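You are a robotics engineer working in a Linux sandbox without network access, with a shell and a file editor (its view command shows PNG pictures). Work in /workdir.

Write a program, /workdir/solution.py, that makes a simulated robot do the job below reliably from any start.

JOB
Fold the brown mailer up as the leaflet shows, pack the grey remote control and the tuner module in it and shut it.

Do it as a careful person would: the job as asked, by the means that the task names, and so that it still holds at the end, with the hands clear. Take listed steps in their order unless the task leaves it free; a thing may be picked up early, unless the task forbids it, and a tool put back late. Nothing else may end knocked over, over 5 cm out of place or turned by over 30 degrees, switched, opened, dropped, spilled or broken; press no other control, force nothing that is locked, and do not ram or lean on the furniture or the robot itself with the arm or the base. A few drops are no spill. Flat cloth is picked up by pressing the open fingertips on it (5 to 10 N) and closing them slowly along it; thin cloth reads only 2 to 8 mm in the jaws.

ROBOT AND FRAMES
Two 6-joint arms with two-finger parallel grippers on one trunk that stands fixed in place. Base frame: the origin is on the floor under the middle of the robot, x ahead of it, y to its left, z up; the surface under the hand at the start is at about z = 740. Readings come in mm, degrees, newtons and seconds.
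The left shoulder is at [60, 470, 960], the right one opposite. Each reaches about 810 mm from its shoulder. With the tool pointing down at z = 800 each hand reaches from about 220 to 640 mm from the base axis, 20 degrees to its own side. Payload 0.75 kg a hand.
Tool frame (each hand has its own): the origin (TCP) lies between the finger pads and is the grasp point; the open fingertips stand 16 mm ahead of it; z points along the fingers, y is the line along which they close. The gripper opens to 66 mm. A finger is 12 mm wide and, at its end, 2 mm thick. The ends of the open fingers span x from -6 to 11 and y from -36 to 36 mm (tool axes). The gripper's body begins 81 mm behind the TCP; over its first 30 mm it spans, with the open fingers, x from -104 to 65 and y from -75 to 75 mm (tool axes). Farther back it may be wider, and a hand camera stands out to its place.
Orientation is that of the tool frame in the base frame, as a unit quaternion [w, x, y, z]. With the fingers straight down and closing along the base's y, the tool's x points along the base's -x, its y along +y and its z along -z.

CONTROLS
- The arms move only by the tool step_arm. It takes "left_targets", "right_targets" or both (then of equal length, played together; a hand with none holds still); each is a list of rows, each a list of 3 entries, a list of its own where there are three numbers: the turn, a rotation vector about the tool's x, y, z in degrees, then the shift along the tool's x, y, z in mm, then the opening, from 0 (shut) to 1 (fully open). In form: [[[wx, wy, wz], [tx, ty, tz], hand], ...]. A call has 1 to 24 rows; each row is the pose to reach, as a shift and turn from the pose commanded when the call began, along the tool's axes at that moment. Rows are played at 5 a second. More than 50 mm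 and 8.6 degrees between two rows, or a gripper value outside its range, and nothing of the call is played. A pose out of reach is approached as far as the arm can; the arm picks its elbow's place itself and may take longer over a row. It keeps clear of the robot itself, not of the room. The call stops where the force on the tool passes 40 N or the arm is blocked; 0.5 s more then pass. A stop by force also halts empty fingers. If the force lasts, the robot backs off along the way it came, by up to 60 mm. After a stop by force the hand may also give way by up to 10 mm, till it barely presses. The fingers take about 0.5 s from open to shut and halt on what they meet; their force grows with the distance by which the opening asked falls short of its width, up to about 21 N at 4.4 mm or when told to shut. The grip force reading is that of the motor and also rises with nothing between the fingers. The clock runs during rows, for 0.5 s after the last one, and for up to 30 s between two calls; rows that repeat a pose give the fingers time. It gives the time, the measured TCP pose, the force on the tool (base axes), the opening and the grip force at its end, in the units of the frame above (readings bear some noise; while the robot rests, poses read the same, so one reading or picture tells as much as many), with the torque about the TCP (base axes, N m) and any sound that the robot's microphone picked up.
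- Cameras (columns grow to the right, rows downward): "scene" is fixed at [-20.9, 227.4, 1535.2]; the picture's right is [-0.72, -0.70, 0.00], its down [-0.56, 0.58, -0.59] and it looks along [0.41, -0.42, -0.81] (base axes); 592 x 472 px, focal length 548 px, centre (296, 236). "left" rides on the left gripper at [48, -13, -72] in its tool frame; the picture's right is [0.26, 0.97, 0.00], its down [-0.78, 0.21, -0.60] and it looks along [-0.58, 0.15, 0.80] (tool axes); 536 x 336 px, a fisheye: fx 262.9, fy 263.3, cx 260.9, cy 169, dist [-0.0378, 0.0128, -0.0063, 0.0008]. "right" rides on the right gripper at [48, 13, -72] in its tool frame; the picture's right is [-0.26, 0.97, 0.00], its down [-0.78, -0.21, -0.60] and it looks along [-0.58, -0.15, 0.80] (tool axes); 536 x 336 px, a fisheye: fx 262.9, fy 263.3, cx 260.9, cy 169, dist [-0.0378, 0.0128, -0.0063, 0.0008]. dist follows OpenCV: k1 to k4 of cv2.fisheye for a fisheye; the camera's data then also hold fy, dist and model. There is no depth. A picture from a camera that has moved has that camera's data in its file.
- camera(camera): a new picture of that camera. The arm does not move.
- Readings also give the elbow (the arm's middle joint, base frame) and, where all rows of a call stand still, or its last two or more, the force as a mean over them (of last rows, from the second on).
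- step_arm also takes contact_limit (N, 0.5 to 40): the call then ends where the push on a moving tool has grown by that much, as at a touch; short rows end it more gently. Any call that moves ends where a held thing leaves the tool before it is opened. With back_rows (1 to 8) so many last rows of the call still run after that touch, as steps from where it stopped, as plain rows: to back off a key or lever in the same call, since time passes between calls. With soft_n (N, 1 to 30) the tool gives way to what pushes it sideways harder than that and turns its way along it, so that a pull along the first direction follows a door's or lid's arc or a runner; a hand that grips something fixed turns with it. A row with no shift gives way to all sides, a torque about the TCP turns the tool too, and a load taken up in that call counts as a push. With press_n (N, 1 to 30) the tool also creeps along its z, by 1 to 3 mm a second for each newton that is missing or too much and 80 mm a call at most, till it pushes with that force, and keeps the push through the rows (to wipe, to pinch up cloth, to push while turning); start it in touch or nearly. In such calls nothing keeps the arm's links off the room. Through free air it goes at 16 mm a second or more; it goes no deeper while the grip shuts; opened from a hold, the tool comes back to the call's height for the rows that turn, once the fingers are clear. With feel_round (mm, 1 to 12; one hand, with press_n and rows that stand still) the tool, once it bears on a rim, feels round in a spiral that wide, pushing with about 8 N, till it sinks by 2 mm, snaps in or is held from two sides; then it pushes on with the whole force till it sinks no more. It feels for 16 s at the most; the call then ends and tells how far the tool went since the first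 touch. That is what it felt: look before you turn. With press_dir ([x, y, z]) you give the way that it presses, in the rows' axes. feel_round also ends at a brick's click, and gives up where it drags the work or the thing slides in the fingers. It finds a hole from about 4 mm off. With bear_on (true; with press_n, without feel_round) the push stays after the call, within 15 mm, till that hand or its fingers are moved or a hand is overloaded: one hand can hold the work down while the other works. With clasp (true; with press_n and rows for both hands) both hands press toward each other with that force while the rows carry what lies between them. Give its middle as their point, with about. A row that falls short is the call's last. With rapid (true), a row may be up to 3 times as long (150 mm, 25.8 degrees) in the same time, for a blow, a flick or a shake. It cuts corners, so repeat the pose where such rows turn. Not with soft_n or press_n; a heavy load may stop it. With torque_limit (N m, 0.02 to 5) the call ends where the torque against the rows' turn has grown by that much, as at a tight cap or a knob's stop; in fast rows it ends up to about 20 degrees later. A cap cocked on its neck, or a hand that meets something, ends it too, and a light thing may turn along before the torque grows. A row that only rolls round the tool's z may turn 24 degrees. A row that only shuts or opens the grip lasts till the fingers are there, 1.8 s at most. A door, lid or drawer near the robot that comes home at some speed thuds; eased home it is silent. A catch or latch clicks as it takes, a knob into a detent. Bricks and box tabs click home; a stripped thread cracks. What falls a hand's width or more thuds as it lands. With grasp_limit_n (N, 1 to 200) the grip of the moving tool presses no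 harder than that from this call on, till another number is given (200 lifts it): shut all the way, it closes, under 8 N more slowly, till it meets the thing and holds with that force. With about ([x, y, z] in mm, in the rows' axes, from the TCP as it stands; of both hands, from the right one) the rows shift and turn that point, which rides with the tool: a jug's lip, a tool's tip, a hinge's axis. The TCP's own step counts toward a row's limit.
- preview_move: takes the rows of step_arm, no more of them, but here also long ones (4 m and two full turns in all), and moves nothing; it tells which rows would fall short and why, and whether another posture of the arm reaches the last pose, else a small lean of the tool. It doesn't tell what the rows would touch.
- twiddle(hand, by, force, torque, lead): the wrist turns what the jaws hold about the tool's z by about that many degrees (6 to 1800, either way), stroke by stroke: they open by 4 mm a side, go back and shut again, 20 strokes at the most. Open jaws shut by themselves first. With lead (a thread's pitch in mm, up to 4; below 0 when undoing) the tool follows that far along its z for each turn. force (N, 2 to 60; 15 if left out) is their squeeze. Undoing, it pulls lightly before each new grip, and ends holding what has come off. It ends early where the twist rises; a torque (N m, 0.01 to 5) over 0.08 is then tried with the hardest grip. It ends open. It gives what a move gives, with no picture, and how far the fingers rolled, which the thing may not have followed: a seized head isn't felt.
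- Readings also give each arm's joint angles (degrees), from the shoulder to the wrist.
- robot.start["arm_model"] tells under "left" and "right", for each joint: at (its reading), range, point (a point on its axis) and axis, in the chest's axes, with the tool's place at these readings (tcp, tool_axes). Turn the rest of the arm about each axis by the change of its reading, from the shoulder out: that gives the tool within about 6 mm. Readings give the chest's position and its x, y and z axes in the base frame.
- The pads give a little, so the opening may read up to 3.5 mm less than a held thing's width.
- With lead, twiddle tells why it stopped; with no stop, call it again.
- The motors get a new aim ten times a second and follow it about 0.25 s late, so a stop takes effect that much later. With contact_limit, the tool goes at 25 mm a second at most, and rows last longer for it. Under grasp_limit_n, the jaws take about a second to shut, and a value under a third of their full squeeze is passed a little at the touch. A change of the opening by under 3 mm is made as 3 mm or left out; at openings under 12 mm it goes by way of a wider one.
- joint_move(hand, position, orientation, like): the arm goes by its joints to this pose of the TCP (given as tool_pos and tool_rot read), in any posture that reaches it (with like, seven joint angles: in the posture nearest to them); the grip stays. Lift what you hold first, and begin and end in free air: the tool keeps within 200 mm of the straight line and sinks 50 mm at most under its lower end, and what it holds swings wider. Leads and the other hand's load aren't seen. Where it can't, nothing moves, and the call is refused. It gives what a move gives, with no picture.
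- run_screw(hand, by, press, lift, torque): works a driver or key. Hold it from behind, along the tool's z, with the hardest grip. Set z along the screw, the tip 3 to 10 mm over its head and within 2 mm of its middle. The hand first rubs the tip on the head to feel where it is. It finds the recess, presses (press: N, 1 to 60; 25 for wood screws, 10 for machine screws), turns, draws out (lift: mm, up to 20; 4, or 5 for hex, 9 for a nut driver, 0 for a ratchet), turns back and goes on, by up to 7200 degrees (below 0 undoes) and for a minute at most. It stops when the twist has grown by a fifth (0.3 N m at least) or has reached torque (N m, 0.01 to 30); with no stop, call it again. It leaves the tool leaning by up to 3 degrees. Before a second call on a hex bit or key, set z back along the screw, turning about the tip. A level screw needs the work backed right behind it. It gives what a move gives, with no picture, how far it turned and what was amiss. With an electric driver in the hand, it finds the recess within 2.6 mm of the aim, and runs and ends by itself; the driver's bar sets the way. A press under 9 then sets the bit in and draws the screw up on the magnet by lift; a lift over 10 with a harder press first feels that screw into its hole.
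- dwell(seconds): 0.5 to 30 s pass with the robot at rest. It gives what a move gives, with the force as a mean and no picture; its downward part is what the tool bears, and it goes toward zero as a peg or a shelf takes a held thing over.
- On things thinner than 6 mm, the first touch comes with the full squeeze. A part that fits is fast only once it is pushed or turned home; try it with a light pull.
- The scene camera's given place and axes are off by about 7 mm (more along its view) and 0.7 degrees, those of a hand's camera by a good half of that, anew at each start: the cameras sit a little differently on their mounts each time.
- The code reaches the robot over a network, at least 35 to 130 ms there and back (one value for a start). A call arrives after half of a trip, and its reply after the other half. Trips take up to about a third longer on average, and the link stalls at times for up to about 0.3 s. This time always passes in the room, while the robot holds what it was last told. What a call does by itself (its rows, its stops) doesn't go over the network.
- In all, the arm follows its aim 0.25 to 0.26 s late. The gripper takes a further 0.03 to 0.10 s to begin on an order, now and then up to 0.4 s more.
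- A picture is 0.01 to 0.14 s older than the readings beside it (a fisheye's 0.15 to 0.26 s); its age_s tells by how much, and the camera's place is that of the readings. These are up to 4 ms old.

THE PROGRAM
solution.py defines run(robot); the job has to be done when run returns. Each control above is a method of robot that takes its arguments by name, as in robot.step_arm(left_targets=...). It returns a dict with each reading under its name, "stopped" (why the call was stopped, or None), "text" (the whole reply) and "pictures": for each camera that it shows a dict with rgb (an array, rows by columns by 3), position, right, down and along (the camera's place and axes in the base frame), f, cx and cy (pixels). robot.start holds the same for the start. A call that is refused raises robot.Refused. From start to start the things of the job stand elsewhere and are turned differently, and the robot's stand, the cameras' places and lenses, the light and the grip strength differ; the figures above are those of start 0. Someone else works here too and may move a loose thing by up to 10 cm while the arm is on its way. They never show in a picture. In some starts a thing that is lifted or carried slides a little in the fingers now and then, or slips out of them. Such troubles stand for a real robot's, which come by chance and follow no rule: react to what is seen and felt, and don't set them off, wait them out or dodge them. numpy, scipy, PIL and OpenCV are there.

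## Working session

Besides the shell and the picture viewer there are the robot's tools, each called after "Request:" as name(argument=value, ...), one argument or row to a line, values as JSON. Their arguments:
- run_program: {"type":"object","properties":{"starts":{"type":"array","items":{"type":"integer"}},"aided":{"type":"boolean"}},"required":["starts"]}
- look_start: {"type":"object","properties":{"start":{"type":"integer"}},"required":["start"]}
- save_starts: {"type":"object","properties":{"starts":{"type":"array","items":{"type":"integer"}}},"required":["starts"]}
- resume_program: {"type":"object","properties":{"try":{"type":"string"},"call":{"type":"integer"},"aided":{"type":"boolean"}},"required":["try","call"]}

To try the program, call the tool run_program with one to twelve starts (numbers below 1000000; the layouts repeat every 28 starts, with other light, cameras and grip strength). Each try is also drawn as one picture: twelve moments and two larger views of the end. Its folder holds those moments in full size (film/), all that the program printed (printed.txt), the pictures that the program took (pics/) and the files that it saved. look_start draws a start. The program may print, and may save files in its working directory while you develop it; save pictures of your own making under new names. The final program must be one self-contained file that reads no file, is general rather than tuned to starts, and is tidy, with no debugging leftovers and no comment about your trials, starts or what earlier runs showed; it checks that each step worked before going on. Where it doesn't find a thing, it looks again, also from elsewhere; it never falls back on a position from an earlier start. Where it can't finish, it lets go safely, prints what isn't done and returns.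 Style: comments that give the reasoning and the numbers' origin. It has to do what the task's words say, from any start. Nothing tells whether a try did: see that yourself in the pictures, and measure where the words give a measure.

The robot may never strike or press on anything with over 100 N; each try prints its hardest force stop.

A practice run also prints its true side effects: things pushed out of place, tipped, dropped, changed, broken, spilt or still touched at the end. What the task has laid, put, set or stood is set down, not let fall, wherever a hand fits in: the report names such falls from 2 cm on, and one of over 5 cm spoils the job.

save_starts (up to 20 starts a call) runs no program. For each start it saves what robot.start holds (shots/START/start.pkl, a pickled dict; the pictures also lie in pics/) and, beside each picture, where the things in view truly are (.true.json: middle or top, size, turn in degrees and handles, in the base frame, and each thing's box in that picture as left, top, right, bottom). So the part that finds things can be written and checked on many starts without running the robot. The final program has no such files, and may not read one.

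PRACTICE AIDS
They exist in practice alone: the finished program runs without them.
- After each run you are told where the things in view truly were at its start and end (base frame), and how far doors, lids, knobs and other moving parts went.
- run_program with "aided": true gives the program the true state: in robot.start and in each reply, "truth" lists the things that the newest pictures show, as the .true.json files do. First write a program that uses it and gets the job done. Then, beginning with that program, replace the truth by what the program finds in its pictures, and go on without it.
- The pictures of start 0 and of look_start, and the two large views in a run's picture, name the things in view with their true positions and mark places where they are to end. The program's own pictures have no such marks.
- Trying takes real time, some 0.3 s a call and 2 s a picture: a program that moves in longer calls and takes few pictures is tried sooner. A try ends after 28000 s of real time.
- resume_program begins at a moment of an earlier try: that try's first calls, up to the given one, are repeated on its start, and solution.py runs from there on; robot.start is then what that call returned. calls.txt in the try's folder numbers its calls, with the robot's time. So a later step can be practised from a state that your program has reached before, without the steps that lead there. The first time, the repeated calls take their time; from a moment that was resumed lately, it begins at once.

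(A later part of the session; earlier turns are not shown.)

```bash
cd /workdir && ls && wc -l src/*.py && cat mk.sh && cat src/extra.py && cat src/a_head.py
```

```text
__pycache__
an1.py
an2.py
an3.py
cam0.py
clear.py
dev
dq.py
dry.py
dry2.py
dv.py
fr.py
lidopt.py
lidsim.py
mk.sh
pics
pv.py
rs.sh
runs
shots
side.py
solution.py
src
srch.py
st.py
start0
sv.py
tg.py
tg2.py
tm.py
tools.py
top.py
tr.py
v
  118 src/a_head.py
   73 src/b_model.py
  280 src/c_vision.py
  256 src/d_arms.py
  134 src/e_bench.py
   18 src/extra.py
  196 src/f_setup.py
  305 src/g_fold.py
  279 src/h_pack.py
  112 src/probe.py
 1771 total
#!/bin/bash
# mk.sh final | mk.sh [until] [run_dir mark]
cd /workdir; cat src/[a-h]_*.py > solution.py
[ "$1" = final ] && exit
cat src/probe.py >> solution.py
echo "UNTIL = '$1'" >> solution.py
if [ -n "$2" ]; then echo "RESUME = ('$2', '$3')" >> solution.py; grep "MARK $3 " runs/$2/say.txt; else echo "RESUME = None" >> solution.py; fi
[ -f src/extra.py ] && cat src/extra.py >> solution.py
python3 -m py_compile solution.py
def run(robot):
    b = Bench(robot); out = []
    def test(tag):
        E = []
        for x, y, z, h, p in ((330, 330, 1000, -20, 90), (400, 100, 850, -80, 60), (300, 150, 900, -10, 80), (420, 250, 830, -90, 81), (330, 330, 950, -20, 90), (400, 100, 900, -80, 60)):
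            b.play({a: a.swing(Row(pose((x, y * a.sign, z), aim(h * a.sign, p)), 1.0)) for a in b.arms})
            E.append([a.solve(a.order.command) - a.solve(a.reading) - a.order.lead for a in b.arms])
        out.append(f'{tag} mean {np.mean(E, 0).round(1).tolist()} sd {np.std(E, 0).round(1).tolist()}')
    def sync(a):
        T = a.order.command; t0 = time.time()
        r = robot.joint_move(hand=a.name, position=T[:3, 3].tolist(), orientation=np.roll(Rotation.from_matrix(T[:3, :3]).as_quat(), 1).tolist())
        a.read(r); out.append(f"{a.name} t {r['t']} off {to_six(inv(T) @ a.reading).round(1)}"); return r
    test('before'); out.append(str(robot.dwell(seconds=.5)['t']))
    for a in b.arms: r = sync(a)
    out.append(r['text']); out.append(str(list(r)))
    test('after')
    out.append(robot.preview_move(left_targets=[[[0, 0, 0], [0, 0, 0], 1]])['text'])
    open('say.txt', 'w').write('\n'.join(out))
"""Fold the brown mailer, pack the remote control and the tuner module, and shut the lid.

Units are mm, degrees and newtons. Poses are 4x4 matrices.

The mailer's own frame has its origin on the table under the middle of the floor panel, X toward
the lid, Y to the left and z up. Moves are written once, for the left hand on the left side, and
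mirrored for the right hand.
"""
import re
from collections import namedtuple

import cv2
import numpy as np
from scipy.ndimage import map_coordinates
from scipy.optimize import least_squares
from scipy.spatial.transform import Rotation

inv, norm = np.linalg.inv, np.linalg.norm
X_AXIS, Y_AXIS, Z_AXIS = np.eye(3)
TABLE = 740.0


class Trouble(Exception):
    """A move was stopped or cannot be made, or a step did not work."""


class Slipped(Trouble):
    """What the hand carried has left it."""


# ------------------------------------------------------------------------------------ geometry

def vec(*values):
    return np.array(values, float)


def cos_sin(angle):
    return np.cos(np.radians(angle)), np.sin(np.radians(angle))


def rot(axis, angle):
    """Turn about an axis (Rodrigues' formula)."""
    x, y, z = np.asarray(axis, float) / norm(axis)
    c, s = cos_sin(angle)
    K = vec((0, -z, y), (z, 0, -x), (-y, x, 0))
    return np.eye(3) + s * K + (1 - c) * K @ K


def from_rotvec(w):
    return Rotation.from_rotvec(w, degrees=True).as_matrix()


def to_rotvec(R):
    return Rotation.from_matrix(R).as_rotvec(degrees=True)


def pose(p=(0, 0, 0), R=np.eye(3)):
    T = np.eye(4)
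    T[:3, :3], T[:3, 3] = R, p
    return T


def from_six(v):
    """Pose from a shift and a rotation vector."""
    return pose(v[:3], from_rotvec(v[3:]))


def to_six(T):
    return np.r_[T[:3, 3], to_rotvec(T[:3, :3])]


def on_table(x, y, yaw):
    return pose((x, y, TABLE), rot(Z_AXIS, yaw))


def planar(v):
    """Shift in x and y, and turn about z."""
    return pose((v[0], v[1], 0), rot(Z_AXIS, v[2]))


def yaw_of(T):
    return np.degrees(np.arctan2(T[1, 0], T[0, 0]))


def apply(T, points):
    return np.asarray(points, float) @ T[:3, :3].T + T[:3, 3]


def turn_about(point, axis, angle):
    R = rot(axis, angle)
    return pose(vec(*point) - R @ vec(*point), R)


def blend(T0, T1, share):
    return T0 @ from_six(share * to_six(inv(T0) @ T1))


def gap(T0, T1):
    """Distance and angle between two poses."""
    d = to_six(inv(T0) @ T1)
    return norm(d[:3]), norm(d[3:])


def aim(heading, pitch, roll=0.0):
    """Tool axes for fingers that point along a heading and by pitch below level.

    With roll 0 the jaws are level and the hand's camera is underneath.
    """
    return rot(Z_AXIS, heading) @ rot(Y_AXIS, 90 + pitch) @ rot(Z_AXIS, roll)


def dense(corners, step):
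    """Points round a polygon, at most step apart."""
    corners = np.asarray(corners, float)
    return np.concatenate([np.linspace(a, b, int(norm(b - a) / step) + 1, endpoint=False)
                           for a, b in zip(corners, np.roll(corners, -1, 0))])
```

```bash
cd /workdir && cat src/d_arms.py
```

```text
# ---------------------------------------------------------------------------------------- arms

# The links after each of the six moving joints, from the robot's arm model, and the joints' ranges
# (the wrist is kept on one side of straight, so that it never has to flip).
LINKS = vec((0, 0, 0), (59.4, 0, 299.9), (0, 0, 300), (0, 0, 0), (0, 0, 0), (0, 0, 199.8))
JOINT_MIN, JOINT_MAX = vec(-175, -104, 2, -175, 6, -175), vec(175, 70, 178, 175, 126, 175)
# Identified for these arms: degrees by which friction makes a joint trail its command, and
# N m per degree with which it pulls toward it.
JOINT_LAG = vec(.22, .6, .35, .15, .25, .15)
JOINT_STIFFNESS = vec(.75, 4.7, 4, .19, .7, .19)
# Likely sizes of the errors in the readings: joint zeros, the shoulder's place and tilt, the
# camera's place and tilt on the hand, and each joint's sag in degrees per N m.
ERROR_SIZES = vec(.7, .7, .7, 3, 3, 3, 8, 8, 8, .6, .6, .6, 3, 3, 6, .4, .4, .4, .01, .1, .15, .6, .4, .01)
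OPEN = 66.0
TIP = vec(2, 0, 16.5)           # where the shut fingertips meet, in the tool's axes
# Corners of a finger up to its widest part; y is counted outward from its pad.
FINGER = vec(*[(x, y, z) for xs, ys, z in (((-3, 8), (0, 2), 16.5), ((-17, 19), (4, 20), -20),
                                           ((-25, 26), (6, 25), -42)) for x in xs for y in ys])

# What a hand is to do: its true pose, its opening (0 to 1) and the force that it is to exert.
Row = namedtuple('Row', 'pose grip force', defaults=(np.zeros(3),))
# A row as the motors get it: the joint angles, their lead over friction, and the pose to command.
Order = namedtuple('Order', 'row joints lead command')


def joint_margin(q):
    return -180.0 if q is None else float(min((q - JOINT_MIN).min(), (JOINT_MAX - q).min()))


class Arm:
    """One arm: its kinematics, the errors of its readings, and its last order."""

    def __init__(self, name, sign, reply):
        self.name, self.sign = name, sign
        self.mirror = np.diag((1.0, sign, 1.0))
        self.shoulder = vec(60, 470 * sign, 960)
        self.axes = [-sign * Z_AXIS, Y_AXIS, Y_AXIS, -sign * Z_AXIS, Y_AXIS, -sign * Z_AXIS]
        camera_axes = vec((.256 * sign, -.775, -.577), (.967, .206 * sign, .153 * sign), (0, -.597, .802))
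        self.mount = pose((48, -12.8 * sign, -71.7), Rotation.from_matrix(camera_axes).as_matrix())
        self.errors = np.zeros(len(ERROR_SIZES))
        self.read(reply)
        self.stand(self.width / OPEN)

    def read(self, reply):
        self.joints = np.delete(reply[f'{self.name}_joint angles'], 2)      # the third is fixed
        turn = Rotation.from_quat(np.roll(reply[f'{self.name}_tool_rot'], -1))
        self.reading = pose(reply[f'{self.name}_tool_pos'], turn.as_matrix())
        self.width = reply[f'{self.name}_grip_width']

    def stand(self, grip):
        """At the start and after a stop, the robot's command is the pose that it reads."""
        self.order = Order(Row(self.tool(), min(grip, 1.0)), self.joints, np.zeros(6), self.reading)

    @property
    def row(self):
        return self.order.row

    def chain(self, q):
        """The tool's pose at these joint angles, and a point on and the way of each joint's axis."""
        p, R, points, axes = self.shoulder, np.eye(3), [], []
        for angle, axis, link in zip(q, self.axes, LINKS):
            points.append(p)
            axes.append(R @ axis)
            R = R @ rot(axis, angle)
            p = p + R @ link
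        return pose(p, R), np.array(points), np.array(axes)

    def solve(self, T):
        """Joint angles for a pose as it would read, or None if it is too far away."""
        wrist = T[:3, 3] - T[:3, :3] @ LINKS[5] - self.shoulder
        upper, fore, offset = norm(LINKS[1]), norm(LINKS[2]), np.arctan2(LINKS[1][0], LINKS[1][2])
        c = (wrist @ wrist - upper ** 2 - fore ** 2) / (2 * upper * fore)
        if abs(c) > 1:
            return None
        bend = np.arccos(c)
        lift = np.arctan2(norm(wrist[:2]), wrist[2]) - np.arctan2(fore * np.sin(bend), upper + fore * c)
        swing = np.arctan2(wrist[1], wrist[0])
        M = (rot(Z_AXIS, np.degrees(swing)) @ rot(Y_AXIS, np.degrees(lift + bend))).T @ T[:3, :3]
        return np.degrees([-self.sign * swing, lift - offset, bend + offset,
                           -self.sign * np.arctan2(M[1, 2], M[0, 2]), np.arccos(M[2, 2].clip(-1, 1)),
                           -self.sign * np.arctan2(M[2, 1], -M[2, 0])])

    def weights(self, q):
        """N m that the upper arm, forearm and hand (0.8, 0.75 and 0.9 kg) put on each joint."""
        T, points, axes = self.chain(q)
        masses = ((1, .8, (points[1] + points[2]) / 2), (2, .75, .55 * points[2] + .45 * points[3]),
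                  (4, .9, points[3] + 90 * T[:3, 2]))
        return sum(kg * 9.81e-3 * np.cross(middle - points, axes)[:, 2] * (np.arange(6) <= last)
                   for last, kg, middle in masses)

    def true_pose(self, q, errors, weights):
        """Where the tool is when the joints read q."""
        shoulder = pose(self.shoulder) @ from_six(errors[6:12]) @ pose(-self.shoulder)
        return shoulder @ self.chain(q + errors[:6] + weights * errors[18:])[0]

    def pose_at(self, q):
        return self.true_pose(q, self.errors, self.weights(q))

    def tool(self):
        """Where the tool is now. The pose reading is finer than the joint readings."""
        q = self.solve(self.reading)
        return self.pose_at(self.joints if q is None else q)

    def joints_for(self, T):
        """Joint readings at which the tool truly has pose T, or None."""
        guess = T
        for _ in range(3):
            q = self.solve(guess)
            if q is None:
                return None
            guess = guess @ inv(self.pose_at(q)) @ T
        return self.solve(guess)

    def margin(self, T):
        """Degrees left to the nearest joint limit at pose T; negative if it is out of reach."""
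        return joint_margin(self.joints_for(T))

    def next_order(self, last, row):
        """The order that brings the tool from the last one to a row.

        The joints are springs, so the command has to lie beyond the wanted pose: by their friction
        in the way they last moved, and by as much as they give under the wanted force.
        """
        q = self.joints_for(row.pose)
        if joint_margin(q) < 1 or abs(q - last.joints).max() > 100:
            raise Trouble(f'the {self.name} hand cannot reach {row.pose[:3, 3].round()}')
        lead = np.clip(last.lead + 4 * (q - last.joints), -JOINT_LAG, JOINT_LAG)
        T, points, axes = self.chain(q)
        give = np.cross(axes, apply(T, TIP) - points) @ row.force / 1000 / JOINT_STIFFNESS
        return Order(row, q, lead, self.chain(q + lead + give)[0])

    def line(self, rows, mm=30, deg=6):
        """Rows in straight lines through the given ones, at most mm and deg apart."""
        path, start = [], self.row.pose
        for row in rows:
            distance, angle = gap(start, row.pose)
            n = int(max(distance / mm, angle / deg)) + 1
            path += [row._replace(pose=blend(start, row.pose, k / n)) for k in range(1, n + 1)]
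            start = row.pose
        return path

    def swing(self, row):
        """Rows to a far pose with all joints turning evenly, which keeps them within their ranges."""
        start, end = self.order.joints, self.joints_for(row.pose)
        if joint_margin(end) < 1:
            raise Trouble(f'the {self.name} hand cannot reach {row.pose[:3, 3].round()}')
        shares = np.linspace(0, 1, int(abs(end - start).max() / 3) + 2)
        poses = [self.pose_at(start + s * (end - start)) for s in shares]
        steps = np.cumsum([0] + [max(gap(a, b) / vec(30, 6)) + 1e-6 for a, b in zip(poses, poses[1:])])
        shares = np.interp(np.linspace(0, steps[-1], int(steps[-1]) + 2)[1:], steps, shares)
        return [row._replace(pose=self.pose_at(start + s * (end - start))) for s in shares]


class Rig:
    """Moves both arms and takes pictures."""

    def __init__(self, robot):
        self.robot = robot
        self.arms = self.left, self.right = Arm('left', 1, robot.start), Arm('right', -1, robot.start)
        self.clicks = 0

    def other(self, arm):
        return self.right if arm is self.left else self.left

    @staticmethod
    def orders_for(paths):
        """Orders for paths played together, with rows put in between where a step is too long."""
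        orders = {arm: [arm.order] for arm in paths}
        for i in range(max(map(len, paths.values()))):
            moves = {arm: (orders[arm][-1], arm.next_order(orders[arm][-1], path[min(i, len(path) - 1)]))
                     for arm, path in paths.items()}
            # The robot takes up to 50 mm and 8.6 degrees a row.
            n = 1 + int(max(max(*gap(a.command, b.command) / vec(42, 7.8), abs(b.joints - a.joints).max() / 14)
                            for a, b in moves.values()))
            for arm, (a, b) in moves.items():
                for share in np.arange(1, n) / n:
                    row = Row(blend(a.row.pose, b.row.pose, share), b.row.grip,
                              a.row.force + share * (b.row.force - a.row.force))
                    orders[arm].append(arm.next_order(orders[arm][-1], row))
                orders[arm].append(arm.next_order(orders[arm][-1], b.row) if n > 1 else b)
        return {arm: path[1:] for arm, path in orders.items()}

    def play(self, paths, carrying=False, **options):
        """Play rows for one hand or both. Nothing moves unless all of them are within reach."""
        orders = self.orders_for(paths)
        while all(orders.values()):
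            targets = {}
            for arm, path in orders.items():
                steps = [to_six(inv(arm.order.command) @ order.command).tolist() for order in path[:24]]
                targets[f'{arm.name}_targets'] = [[s[3:], s[:3], float(o.row.grip)] for s, o in zip(steps, path)]
            reply = self.robot.step_arm(**targets, **options)
            self.clicks += str(reply.get('heard')).count('click')
            for arm in self.arms:
                arm.read(reply)
            if reply['stopped']:
                orders = self.after_stop(reply['stopped'], orders, carrying)
                continue
            for arm, path in orders.items():
                arm.order, orders[arm] = path[:24][-1], path[24:]
            if any('out of reach' in key for key in reply):
                raise Trouble('the robot would not go all the way')

    def after_stop(self, why, orders, carrying):
        """Orders for the rest of a move that was cut short by card sliding out of the jaws.

        A stop also ends the other hand's push, so that is taken up again. Other stops are trouble.
        """
        number = re.search(r'row (\d+)', why)
        done = int(number[1]) if number else 1
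        rest = {arm: [order.row for order in orders.get(arm, [arm.order])] for arm in self.arms}
        rest = {arm: rows[min(done, len(rows)) - 1:] for arm, rows in rest.items()}
        for arm in self.arms:
            arm.stand(rest[arm][0].grip)
        if 'left the tool' not in why:
            raise Trouble(why)
        if carrying:
            raise Slipped(why)
        return self.orders_for(rest)

    def trace(self, arm, rows, **options):
        self.play({arm: list(rows)}, **options)

    def go(self, arm, *rows, mm=30, deg=6, wait=0, **options):
        """Straight lines through rows, then wait so many rows for the arm or the fingers."""
        self.trace(arm, arm.line(rows, mm, deg) + [rows[-1]] * wait, **options)

    def travel(self, arm, row, wait=0, **options):
        self.trace(arm, arm.swing(row) + [row] * wait, **options)

    def grip(self, arm, opening, **options):
        """Move only the fingers; three rows give them their half second."""
        self.trace(arm, [arm.row._replace(grip=opening)] * 3, **options)

    def press(self, arm, *forces):
        """Push down with these forces, one a row."""
        self.trace(arm, [arm.row._replace(force=-force * Z_AXIS) for force in forces])

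    def rise(self, arm, height, **options):
        self.go(arm, Row(pose(height * Z_AXIS) @ arm.row.pose, arm.row.grip), **options)

    def park(self, *arms):
        """Open hands, pointing down, high up and 330 mm to their own side."""
        self.play({arm: arm.swing(Row(pose((330, 330 * arm.sign, 1000), aim(-20 * arm.sign, 90)), 1.0))
                   for arm in arms})

    def look(self, arm=None):
        """A view from a hand's camera, or from the scene camera."""
        name = arm.name if arm else 'scene'
        picture = self.robot.camera(camera=name)['pictures'][name]
        if not arm:
            return View(picture, stated_pose(picture))
        arm.reading = stated_pose(picture) @ inv(arm.mount)
        mount = arm.mount @ from_six(arm.errors[12:18])
        fingers = [apply(inv(mount), (FINGER + (0, arm.width / 2, 0)) * (1, side, 1)) for side in (1, -1)]
        return View(picture, arm.tool() @ mount, fingers)
```

```bash
cd /workdir && cat src/b_model.py src/c_vision.py
```

```text
# ---------------------------------------------------------------------------- mailer and goods

CARD = 2.8                      # thickness of the corrugated card
HALF = CARD / 2
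# Creases of the flat blank, as measured on it, in the mailer's frame.
WALL_X, LID_X, TUCK_X, END_X = 56.4, 117.6, 227.2, 282.0
EAR_Y, SIDE_Y, WING_Y = 90.0, 93.3, 82.4


def blank_panels():
    """name: (parent, a point on its crease, the crease's axis, outline); parents come first."""
    def both_sides(half):
        return half + [(x, -y) for x, y in reversed(half)]

    def both_ends(half):
        return half + [(-x, y) for x, y in reversed(half)]

    front = [(-107.5, .1), (-108.8, 5), (-112.5, 8.7), (-117.5, 10), (-117.5, EAR_Y), (-WALL_X, EAR_Y)]
    tuck = [(TUCK_X, 78.5), (260, 78.5), (268.4, 76.8), (275.6, 72), (280.3, 65), (END_X, 56.5)]
    ear = [(60.5, EAR_Y), (60.5, 140), (63, 143), (99.5, 143), (113.3, 118.5), (115.3, EAR_Y)]
    inner = [(54, 161.2), (51, 221), (40, 221), (38, 224), (21, 224), (19, 221)]
    wing = [(120.7, WING_Y), (122.3, 92), (127.5, 103.5), (136.5, 114), (149.5, 125), (166, 135),
            (202.5, 135), (220.5, WING_Y)]
    panels = {
        'floor': (None, None, None, both_sides([(-WALL_X, SIDE_Y), (WALL_X, SIDE_Y)])),
        'front': ('floor', (-WALL_X, 0, 0), Y_AXIS, both_sides(front)),
        'back': ('floor', (WALL_X, 0, 0), -Y_AXIS, both_sides([(WALL_X, EAR_Y), (LID_X, EAR_Y)])),
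        'lid': ('back', (LID_X, 0, 0), -Y_AXIS, both_sides([(LID_X, WING_Y), (TUCK_X, WING_Y)])),
        'tuck': ('lid', (TUCK_X, 0, 0), -Y_AXIS, both_sides(tuck))}
    for side, sign in (('left', 1), ('right', -1)):
        for name, parent, crease, outline in (
                ('front ear', 'front', EAR_Y, [(-x, y) for x, y in ear]),
                ('back ear', 'back', EAR_Y, ear),
                ('outer', 'floor', SIDE_Y, both_ends([(58, SIDE_Y), (58, 154.4)])),
                ('top', f'{side} outer', 154.4, both_ends([(54, 154.4), (54, 161.2)])),
                ('inner', f'{side} top', 161.2, both_ends(inner)),
                ('wing', 'lid', WING_Y, wing)):
            panels[f'{side} {name}'] = (parent, (0, sign * crease, 0), sign * X_AXIS,
                                        [(x, sign * y) for x, y in outline])
    return panels


PANELS = blank_panels()
RIMS = {name: dense(panel[3], 4) for name, panel in PANELS.items()}
# Width, length and height; the tuner's plug, 12 mm long, is left out.
GOODS = {'tuner module': (40, 68, 17), 'remote control': (42, 132, 17)}


def panel_frames(angles):
    """Where each panel's middle plane goes, in the mailer's frame, at these crease angles."""
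    frames = {'floor': pose((0, 0, HALF))}
    for name, (parent, point, axis, _) in PANELS.items():
        if parent:
            frames[name] = frames[parent] @ turn_about(point, axis, angles.get(name, 0.0))
    return frames


def mailer_faces(B, angles):
    """Both faces of every panel, as polygons in the room, for a mailer at pose B."""
    frames = panel_frames(angles)
    return [apply(B @ frames[name], np.c_[rim, np.full(len(rim), z)])
            for name, rim in RIMS.items() for z in (-HALF, HALF)]


def block_faces(T, size):
    """Faces of a block that stands at pose T with its width along x."""
    w, l, h = size[0] / 2, size[1] / 2, size[2]
    ring = [(w, l), (-w, l), (-w, -l), (w, -l)]
    faces = [[(*c, z) for c in ring] for z in (0, h)]
    faces += [[(*a, 0), (*b, 0), (*b, h), (*a, h)] for a, b in zip(ring, ring[1:] + ring[:1])]
    return [apply(T, dense(face, 3)) for face in faces]


# -------------------------------------------------------------------------------------- vision

def ramp(value, zero, one):
    return np.clip((value - zero) / (one - zero), 0, 1).astype(np.float32)


def sample(image, uv):
    return map_coordinates(image, [uv[..., 1], uv[..., 0]], order=1)


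def stated_pose(picture):
    """A camera's pose as the picture gives it (its axes are rounded, hence the SVD)."""
    U, _, V = np.linalg.svd(np.c_[picture['right'], picture['down'], picture['along']])
    return pose(picture['position'], U @ V)


class View:
    """A picture, its camera's pose, and how much each pixel looks like card, mat or grey."""

    def __init__(self, picture, camera, fingers=()):
        self.picture, self.camera = picture, camera
        self.shape = picture['rgb'].shape[:2]
        # Ratios of the channels do not change with shade. The green mat is in every picture and
        # serves as the white balance: its log ratios are taken to be -0.19 and 0.19.
        rgb = cv2.GaussianBlur(picture['rgb'].astype(np.float32), (0, 0), .8) + 4
        red, yellow = np.log(rgb[..., 0] / rgb[..., 1]), np.log(rgb[..., 1] / rgb[..., 2])
        light = rgb.max(-1)
        green = (red < -.1) & (yellow > .03) & (light > 40)
        mat_light = 100.0
        if green.sum() > 1500:
            red -= np.median(red[green]) + .19
            yellow -= np.median(yellow[green]) - .19
            mat_light = np.median(light[green])
        # Then grey things lie near (0.04, 0.02) and card near (0.15, 0.26).
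        brown = .4 * red + .9 * yellow
        # The corners of a fisheye's picture are black, and the fingers hide a part.
        seen = cv2.circle(np.zeros(self.shape, np.uint8), (int(picture['cx']), int(picture['cy'])),
                          int(1.05 * picture['f']), 1, -1)
        for finger in fingers:
            cv2.fillConvexPoly(seen, cv2.convexHull(self.lens(finger).astype(np.int32)), 0)
        self.seen = cv2.erode(seen, np.ones((7, 7), np.uint8)).astype(np.float32)
        # Very dark pixels have no hue to speak of, nor have those burnt out by a glint.
        hued = ramp(light, 25, 45) * ramp(rgb.min(-1), 245, 215) * self.seen
        self.mat = ramp(red, 0, -.09) * ramp(light / mat_light, 2.1, 1.7) * hued
        self.green = self.mat * ramp(yellow, -.05, .05)
        self.card = ramp(brown, .11, .18) * ramp(red, 0, .06) * hued        # the bare table counts too
        self.ground = np.maximum(self.mat, self.card)
        self.grey = (self.seen - self.ground) * ramp(light / mat_light, .75, 1.05)
        self.card_only = self.card - np.maximum(self.mat, self.grey)
        self.warmth = rgb[..., 0] - rgb[..., 1]

    def lens(self, points):
        """Pixels of points given in the camera's axes."""
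        p = self.picture
        side = np.hypot(points[..., 0], points[..., 1]) + 1e-9
        if 'dist' in p:
            angle = np.minimum(np.arctan2(side, points[..., 2]), 1.6)
            scale = angle * np.polyval([*p['dist'][::-1], 1], angle ** 2) / side
        else:
            scale = 1 / np.maximum(points[..., 2], 1)
        return points[..., :2] * scale[..., None] * (p['f'], p.get('fy', p['f'])) + (p['cx'], p['cy'])

    def project(self, points):
        return self.lens(apply(inv(self.camera), points))

    def cover(self, polygons):
        """Mask of the pixels that polygons (in pixels) cover."""
        mask = np.zeros(self.shape, np.uint8)
        for polygon in polygons:
            cv2.fillPoly(mask, [np.round(polygon * 16).astype(np.int32)], 1, shift=4)
        return mask


class Plan:
    """A grid over the part of the table that the arms reach, to look at pictures from above."""
    CELL = 3.0
    X0, Y0 = 120.0, -620.0
    X, Y = np.meshgrid(np.arange(X0, 800, CELL), np.arange(Y0, 560, CELL))

    @classmethod
    def of(cls, view, image, height):
        points = np.stack([cls.X, cls.Y, np.full(cls.X.shape, TABLE + height)], -1)
        return sample(image, view.project(points)).astype(np.float32)

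    @classmethod
    def mean(cls, views, layer, height):
        """A layer, averaged over the views that show each cell; 0 where none does."""
        return (sum(cls.of(view, layer(view), height) for view in views)
                / np.maximum(sum(cls.of(view, view.seen, height) for view in views), 1))

    @classmethod
    def cover(cls, polygons, grow=0):
        mask = np.zeros(cls.X.shape, np.uint8)
        for polygon in polygons:
            cv2.fillPoly(mask, [np.round((polygon[:, :2] - (cls.X0, cls.Y0)) / cls.CELL).astype(np.int32)], 1)
        return cls.grown(mask, grow)

    @classmethod
    def grown(cls, mask, by):
        return cv2.distanceTransform((mask == 0).astype(np.uint8), cv2.DIST_L2, 5) * cls.CELL <= by

    @classmethod
    def filled(cls, mask, by):
        """The mask without its holes and notches of up to that radius."""
        return ~cls.grown(~cls.grown(mask, by), by)

    @classmethod
    def search(cls, evidence, polygons, yaws, rim, allowed=True):
        """Best place of a flat shape: the evidence is to be 1 within it and -1 in a band round it.

        rim gives the band's inner and outer distance. Returns a score of at most 1, and the pose.
        """
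        n = int((max(norm(p[:, :2], axis=1).max() for p in polygons) + rim[1]) / cls.CELL) + 1
        best = (-1.0, None)
        for yaw in yaws:
            shape = np.zeros((2 * n + 1, 2 * n + 1), np.uint8)
            for p in polygons:
                cv2.fillPoly(shape, [np.round((p @ rot(Z_AXIS, yaw).T)[:, :2] / cls.CELL + n).astype(np.int32)], 1)
            band = cls.grown(shape, rim[1]) & ~cls.grown(shape, rim[0])
            kernel = np.float32(shape / shape.sum() - band / band.sum()) / 2
            score = cv2.filter2D(evidence, -1, kernel, borderType=cv2.BORDER_CONSTANT) * allowed
            at = np.unravel_index(score.argmax(), score.shape)
            if score[at] > best[0]:
                best = (float(score[at]), on_table(cls.X[at], cls.Y[at], yaw))
        return best


def find_blank(view):
    """Score and rough pose of the flat blank; hidden parts count neither for nor against it."""
    evidence = Plan.of(view, view.card - view.mat, CARD)
    return Plan.search(evidence, mailer_faces(np.eye(4), {})[::2], range(-180, 180, 5), (0, 25))


def match_outline(view, polygons, inside, outside, contrast, reach):
    """Pair the silhouette of polygons (in pixels) with steps from inside to outside in the picture.

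    Returns the indices of the paired points, their outward normals, their distances from the
    step, and how many silhouette points were in view.
    """
    mask = view.cover(polygons).astype(np.float32)
    uv = np.concatenate(polygons)
    along = np.concatenate([np.roll(p, -1, 0) - np.roll(p, 1, 0) for p in polygons])
    normal = along[:, ::-1] * (1, -1) / (norm(along, axis=1, keepdims=True) + 1e-9)
    normal *= np.where(sample(mask, uv + 2 * normal) > .5, -1, 1)[:, None]
    keep = (sample(view.seen, uv + 3 * normal) > .9) & (sample(view.seen, uv - 3 * normal) > .9)
    keep &= (sample(mask, uv - 1.5 * normal) > .9) & (sample(mask, uv - 3 * normal) > .9)
    keep &= (sample(mask, uv + 1.3 * normal) < .3) & (sample(mask, uv + 4 * normal) < .1)
    index = np.flatnonzero(keep)
    offsets = np.arange(-reach, reach + .1, .5)
    line = uv[index, None] + normal[index, None] * np.arange(-reach - 3, reach + 3.1, .5)[:, None]
    a, b, c = (sample(image, line) for image in (inside, outside, contrast))
    n = len(offsets)
    step = (a[:, :n] + a[:, 2:n + 2]) * (b[:, 10:n + 10] + b[:, 12:]) / 4
    slope = c[:, 4:n + 4] - c[:, 8:n + 8]
    best = np.argmax(step * slope * np.exp(-(offsets / reach) ** 2), 1).clip(1, n - 2)
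    rows = np.arange(len(index))
    before, peak, after = (slope[rows, best + k] for k in (-1, 0, 1))
    distance = offsets[best] + (.25 * (before - after) / np.minimum(before - 2 * peak + after, -1e-6)).clip(-.5, .5)
    good = (step[rows, best] > .4) & (peak > 0)
    return index[good], normal[index[good]], distance[good], len(index)


class Fit:
    """Bends a model onto its silhouette in a picture (robust Gauss-Newton with a prior).

    model(x) gives polygons in the camera's axes; sigma is how far each x may be from zero;
    reaches are the search distances, in pixels, of the rounds.
    """

    def __init__(self, view, model, sigma, evidence, reaches):
        sigma = np.asarray(sigma, float)
        self.x, self.count, self.share, self.error = np.zeros(len(sigma)), 0, 0.0, np.inf
        for reach in reaches:
            polygons = [view.lens(p) for p in model(self.x)]
            index, normal, distance, in_view = match_outline(view, polygons, *evidence, reach)
            if len(index) < 12:
                self.count = 0
                return
            uv = np.concatenate(polygons)[index]
            J = np.stack([((view.lens(np.concatenate(model(self.x + d))[index]) - uv) * normal).sum(1) / .05
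                          for d in .05 * np.eye(len(sigma))], 1)
            # Neighbouring points err together, so each counts as if it were several times worse.
            scale, step = max(reach / 5, .6), np.zeros(len(sigma))
            for _ in range(8):
                weight = 1 / (1 + ((J @ step - distance) / scale) ** 2) / (2 * scale) ** 2
                self.information = J.T * weight @ J
                step = np.linalg.solve(self.information + np.diag(sigma ** -2),
                                       J.T @ (weight * distance) - self.x / sigma ** 2)
            self.x = self.x + step
            miss = abs(J @ step - distance)
            self.count, self.error = int((miss < 1.5).sum()), float(np.median(miss))
            self.share = self.count / in_view

    def spread(self):
        """How uncertain each x is from the picture alone."""
        return np.sqrt(np.diag(inv(self.information + 1e-4 * np.eye(len(self.x)))))


def card_evidence(view):
    return view.card, np.maximum(view.mat, view.grey), view.warmth


def fit_camera(view, B, rough):
    """Where the camera truly is, from the outline of the flat blank at B."""
    faces = mailer_faces(B, {})
    camera = view.camera
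    if rough:
        # An uncalibrated hand is up to 6 degrees and 25 mm off, which looks like 10 degrees.
        points = np.stack([Plan.X, Plan.Y, np.full(Plan.X.shape, TABLE + CARD)], -1)
        blank = Plan.cover(faces)
        inner, outer = blank & Plan.grown(~blank, 12), Plan.grown(blank, 12) & ~blank
        sign = np.r_[np.ones(inner.sum()), -np.ones(outer.sum())][::7]
        points = apply(inv(camera), np.r_[points[inner], points[outer]][::7])
        evidence = view.card - view.mat
        tilts = np.arange(-12, 12.1, 1.5)
        turns = [from_rotvec((a, b, c)) for a in tilts for b in tilts for c in (-6, -3, 0, 3, 6)]
        camera = camera @ pose(R=max(turns, key=lambda R: sample(evidence, view.lens(points @ R)) @ sign))

    def model(x):
        to_camera = inv(camera @ from_six(x))
        return [apply(to_camera, face) for face in faces]

    fit = Fit(view, model, (20, 20, 20, 6, 6, 6), card_evidence(view), (18, 12, 8, 5, 3, 3))
    return camera @ from_six(fit.x), fit


def overlap(view, B, angles):
    """Pixels of card, less those of anything else, within the mailer's silhouette."""
    mask = view.cover([view.project(face) for face in mailer_faces(B, angles)[::2]])
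    return (mask * view.card_only).sum()


def scan_crease(view, B, angles, name, choices):
    """The best of these angles for a crease; a slight pull toward the expected one settles ties."""
    return float(max(choices, key=lambda a: overlap(view, B, {**angles, name: a}) - abs(a - angles.get(name, 0))))


def scan_place(view, B, angles):
    """The best pose for a mailer that may have been moved by 10 cm."""
    shifts = range(-112, 113, 16)
    return max((B @ planar((x, y, yaw)) for x in shifts for y in shifts for yaw in range(-20, 21, 10)),
               key=lambda T: overlap(view, T, angles))


def fit_mailer(view, B, angles, loose, reach=20):
    """Pose and crease angles of the mailer, starting from B and angles.

    loose tells for each crease that may have turned by how many degrees.
    """
    names = list(loose)

    def state(x):
        return B @ planar(x), {**angles, **{n: angles.get(n, 0.0) + d for n, d in zip(names, x[3:])}}

    def model(x):
        T, turned = state(x)
        return mailer_faces(inv(view.camera) @ T, turned)

    reaches = [r for r in (20, 14, 9, 6, 4, 3, 3) if r <= reach]
    fit = Fit(view, model, [10, 10, 4, *loose.values()], card_evidence(view), reaches)
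    return *state(fit.x), fit


def find_block(views, size, allowed, level=0.0):
    """Score and rough pose of a colourless block that lies within the allowed cells of the plan."""
    evidence = Plan.mean(views, lambda view: view.seen - 2 * view.ground, level + size[2])
    # The band begins 8 mm out, because a side of the block shows beside its top.
    return Plan.search(evidence, block_faces(np.eye(4), size)[:1], range(0, 180, 6), (8, 20), allowed)


def fit_block(view, T, size):
    """A colourless block's pose from its outline, starting from T."""
    faces = block_faces(np.eye(4), size)

    def model(x):
        # Blur lets the ground's colour eat into the block, so it may look a little smaller.
        return [apply(inv(view.camera) @ T @ planar(x), face * (1 + x[3] / size[0], 1 + x[4] / size[1], 1)) for face in faces]

    fit = Fit(view, model, (8, 8, 6, 2, 3), (view.seen - view.ground, view.ground, -view.ground), (12, 8, 5, 4))
    return T @ planar(fit.x), fit
```

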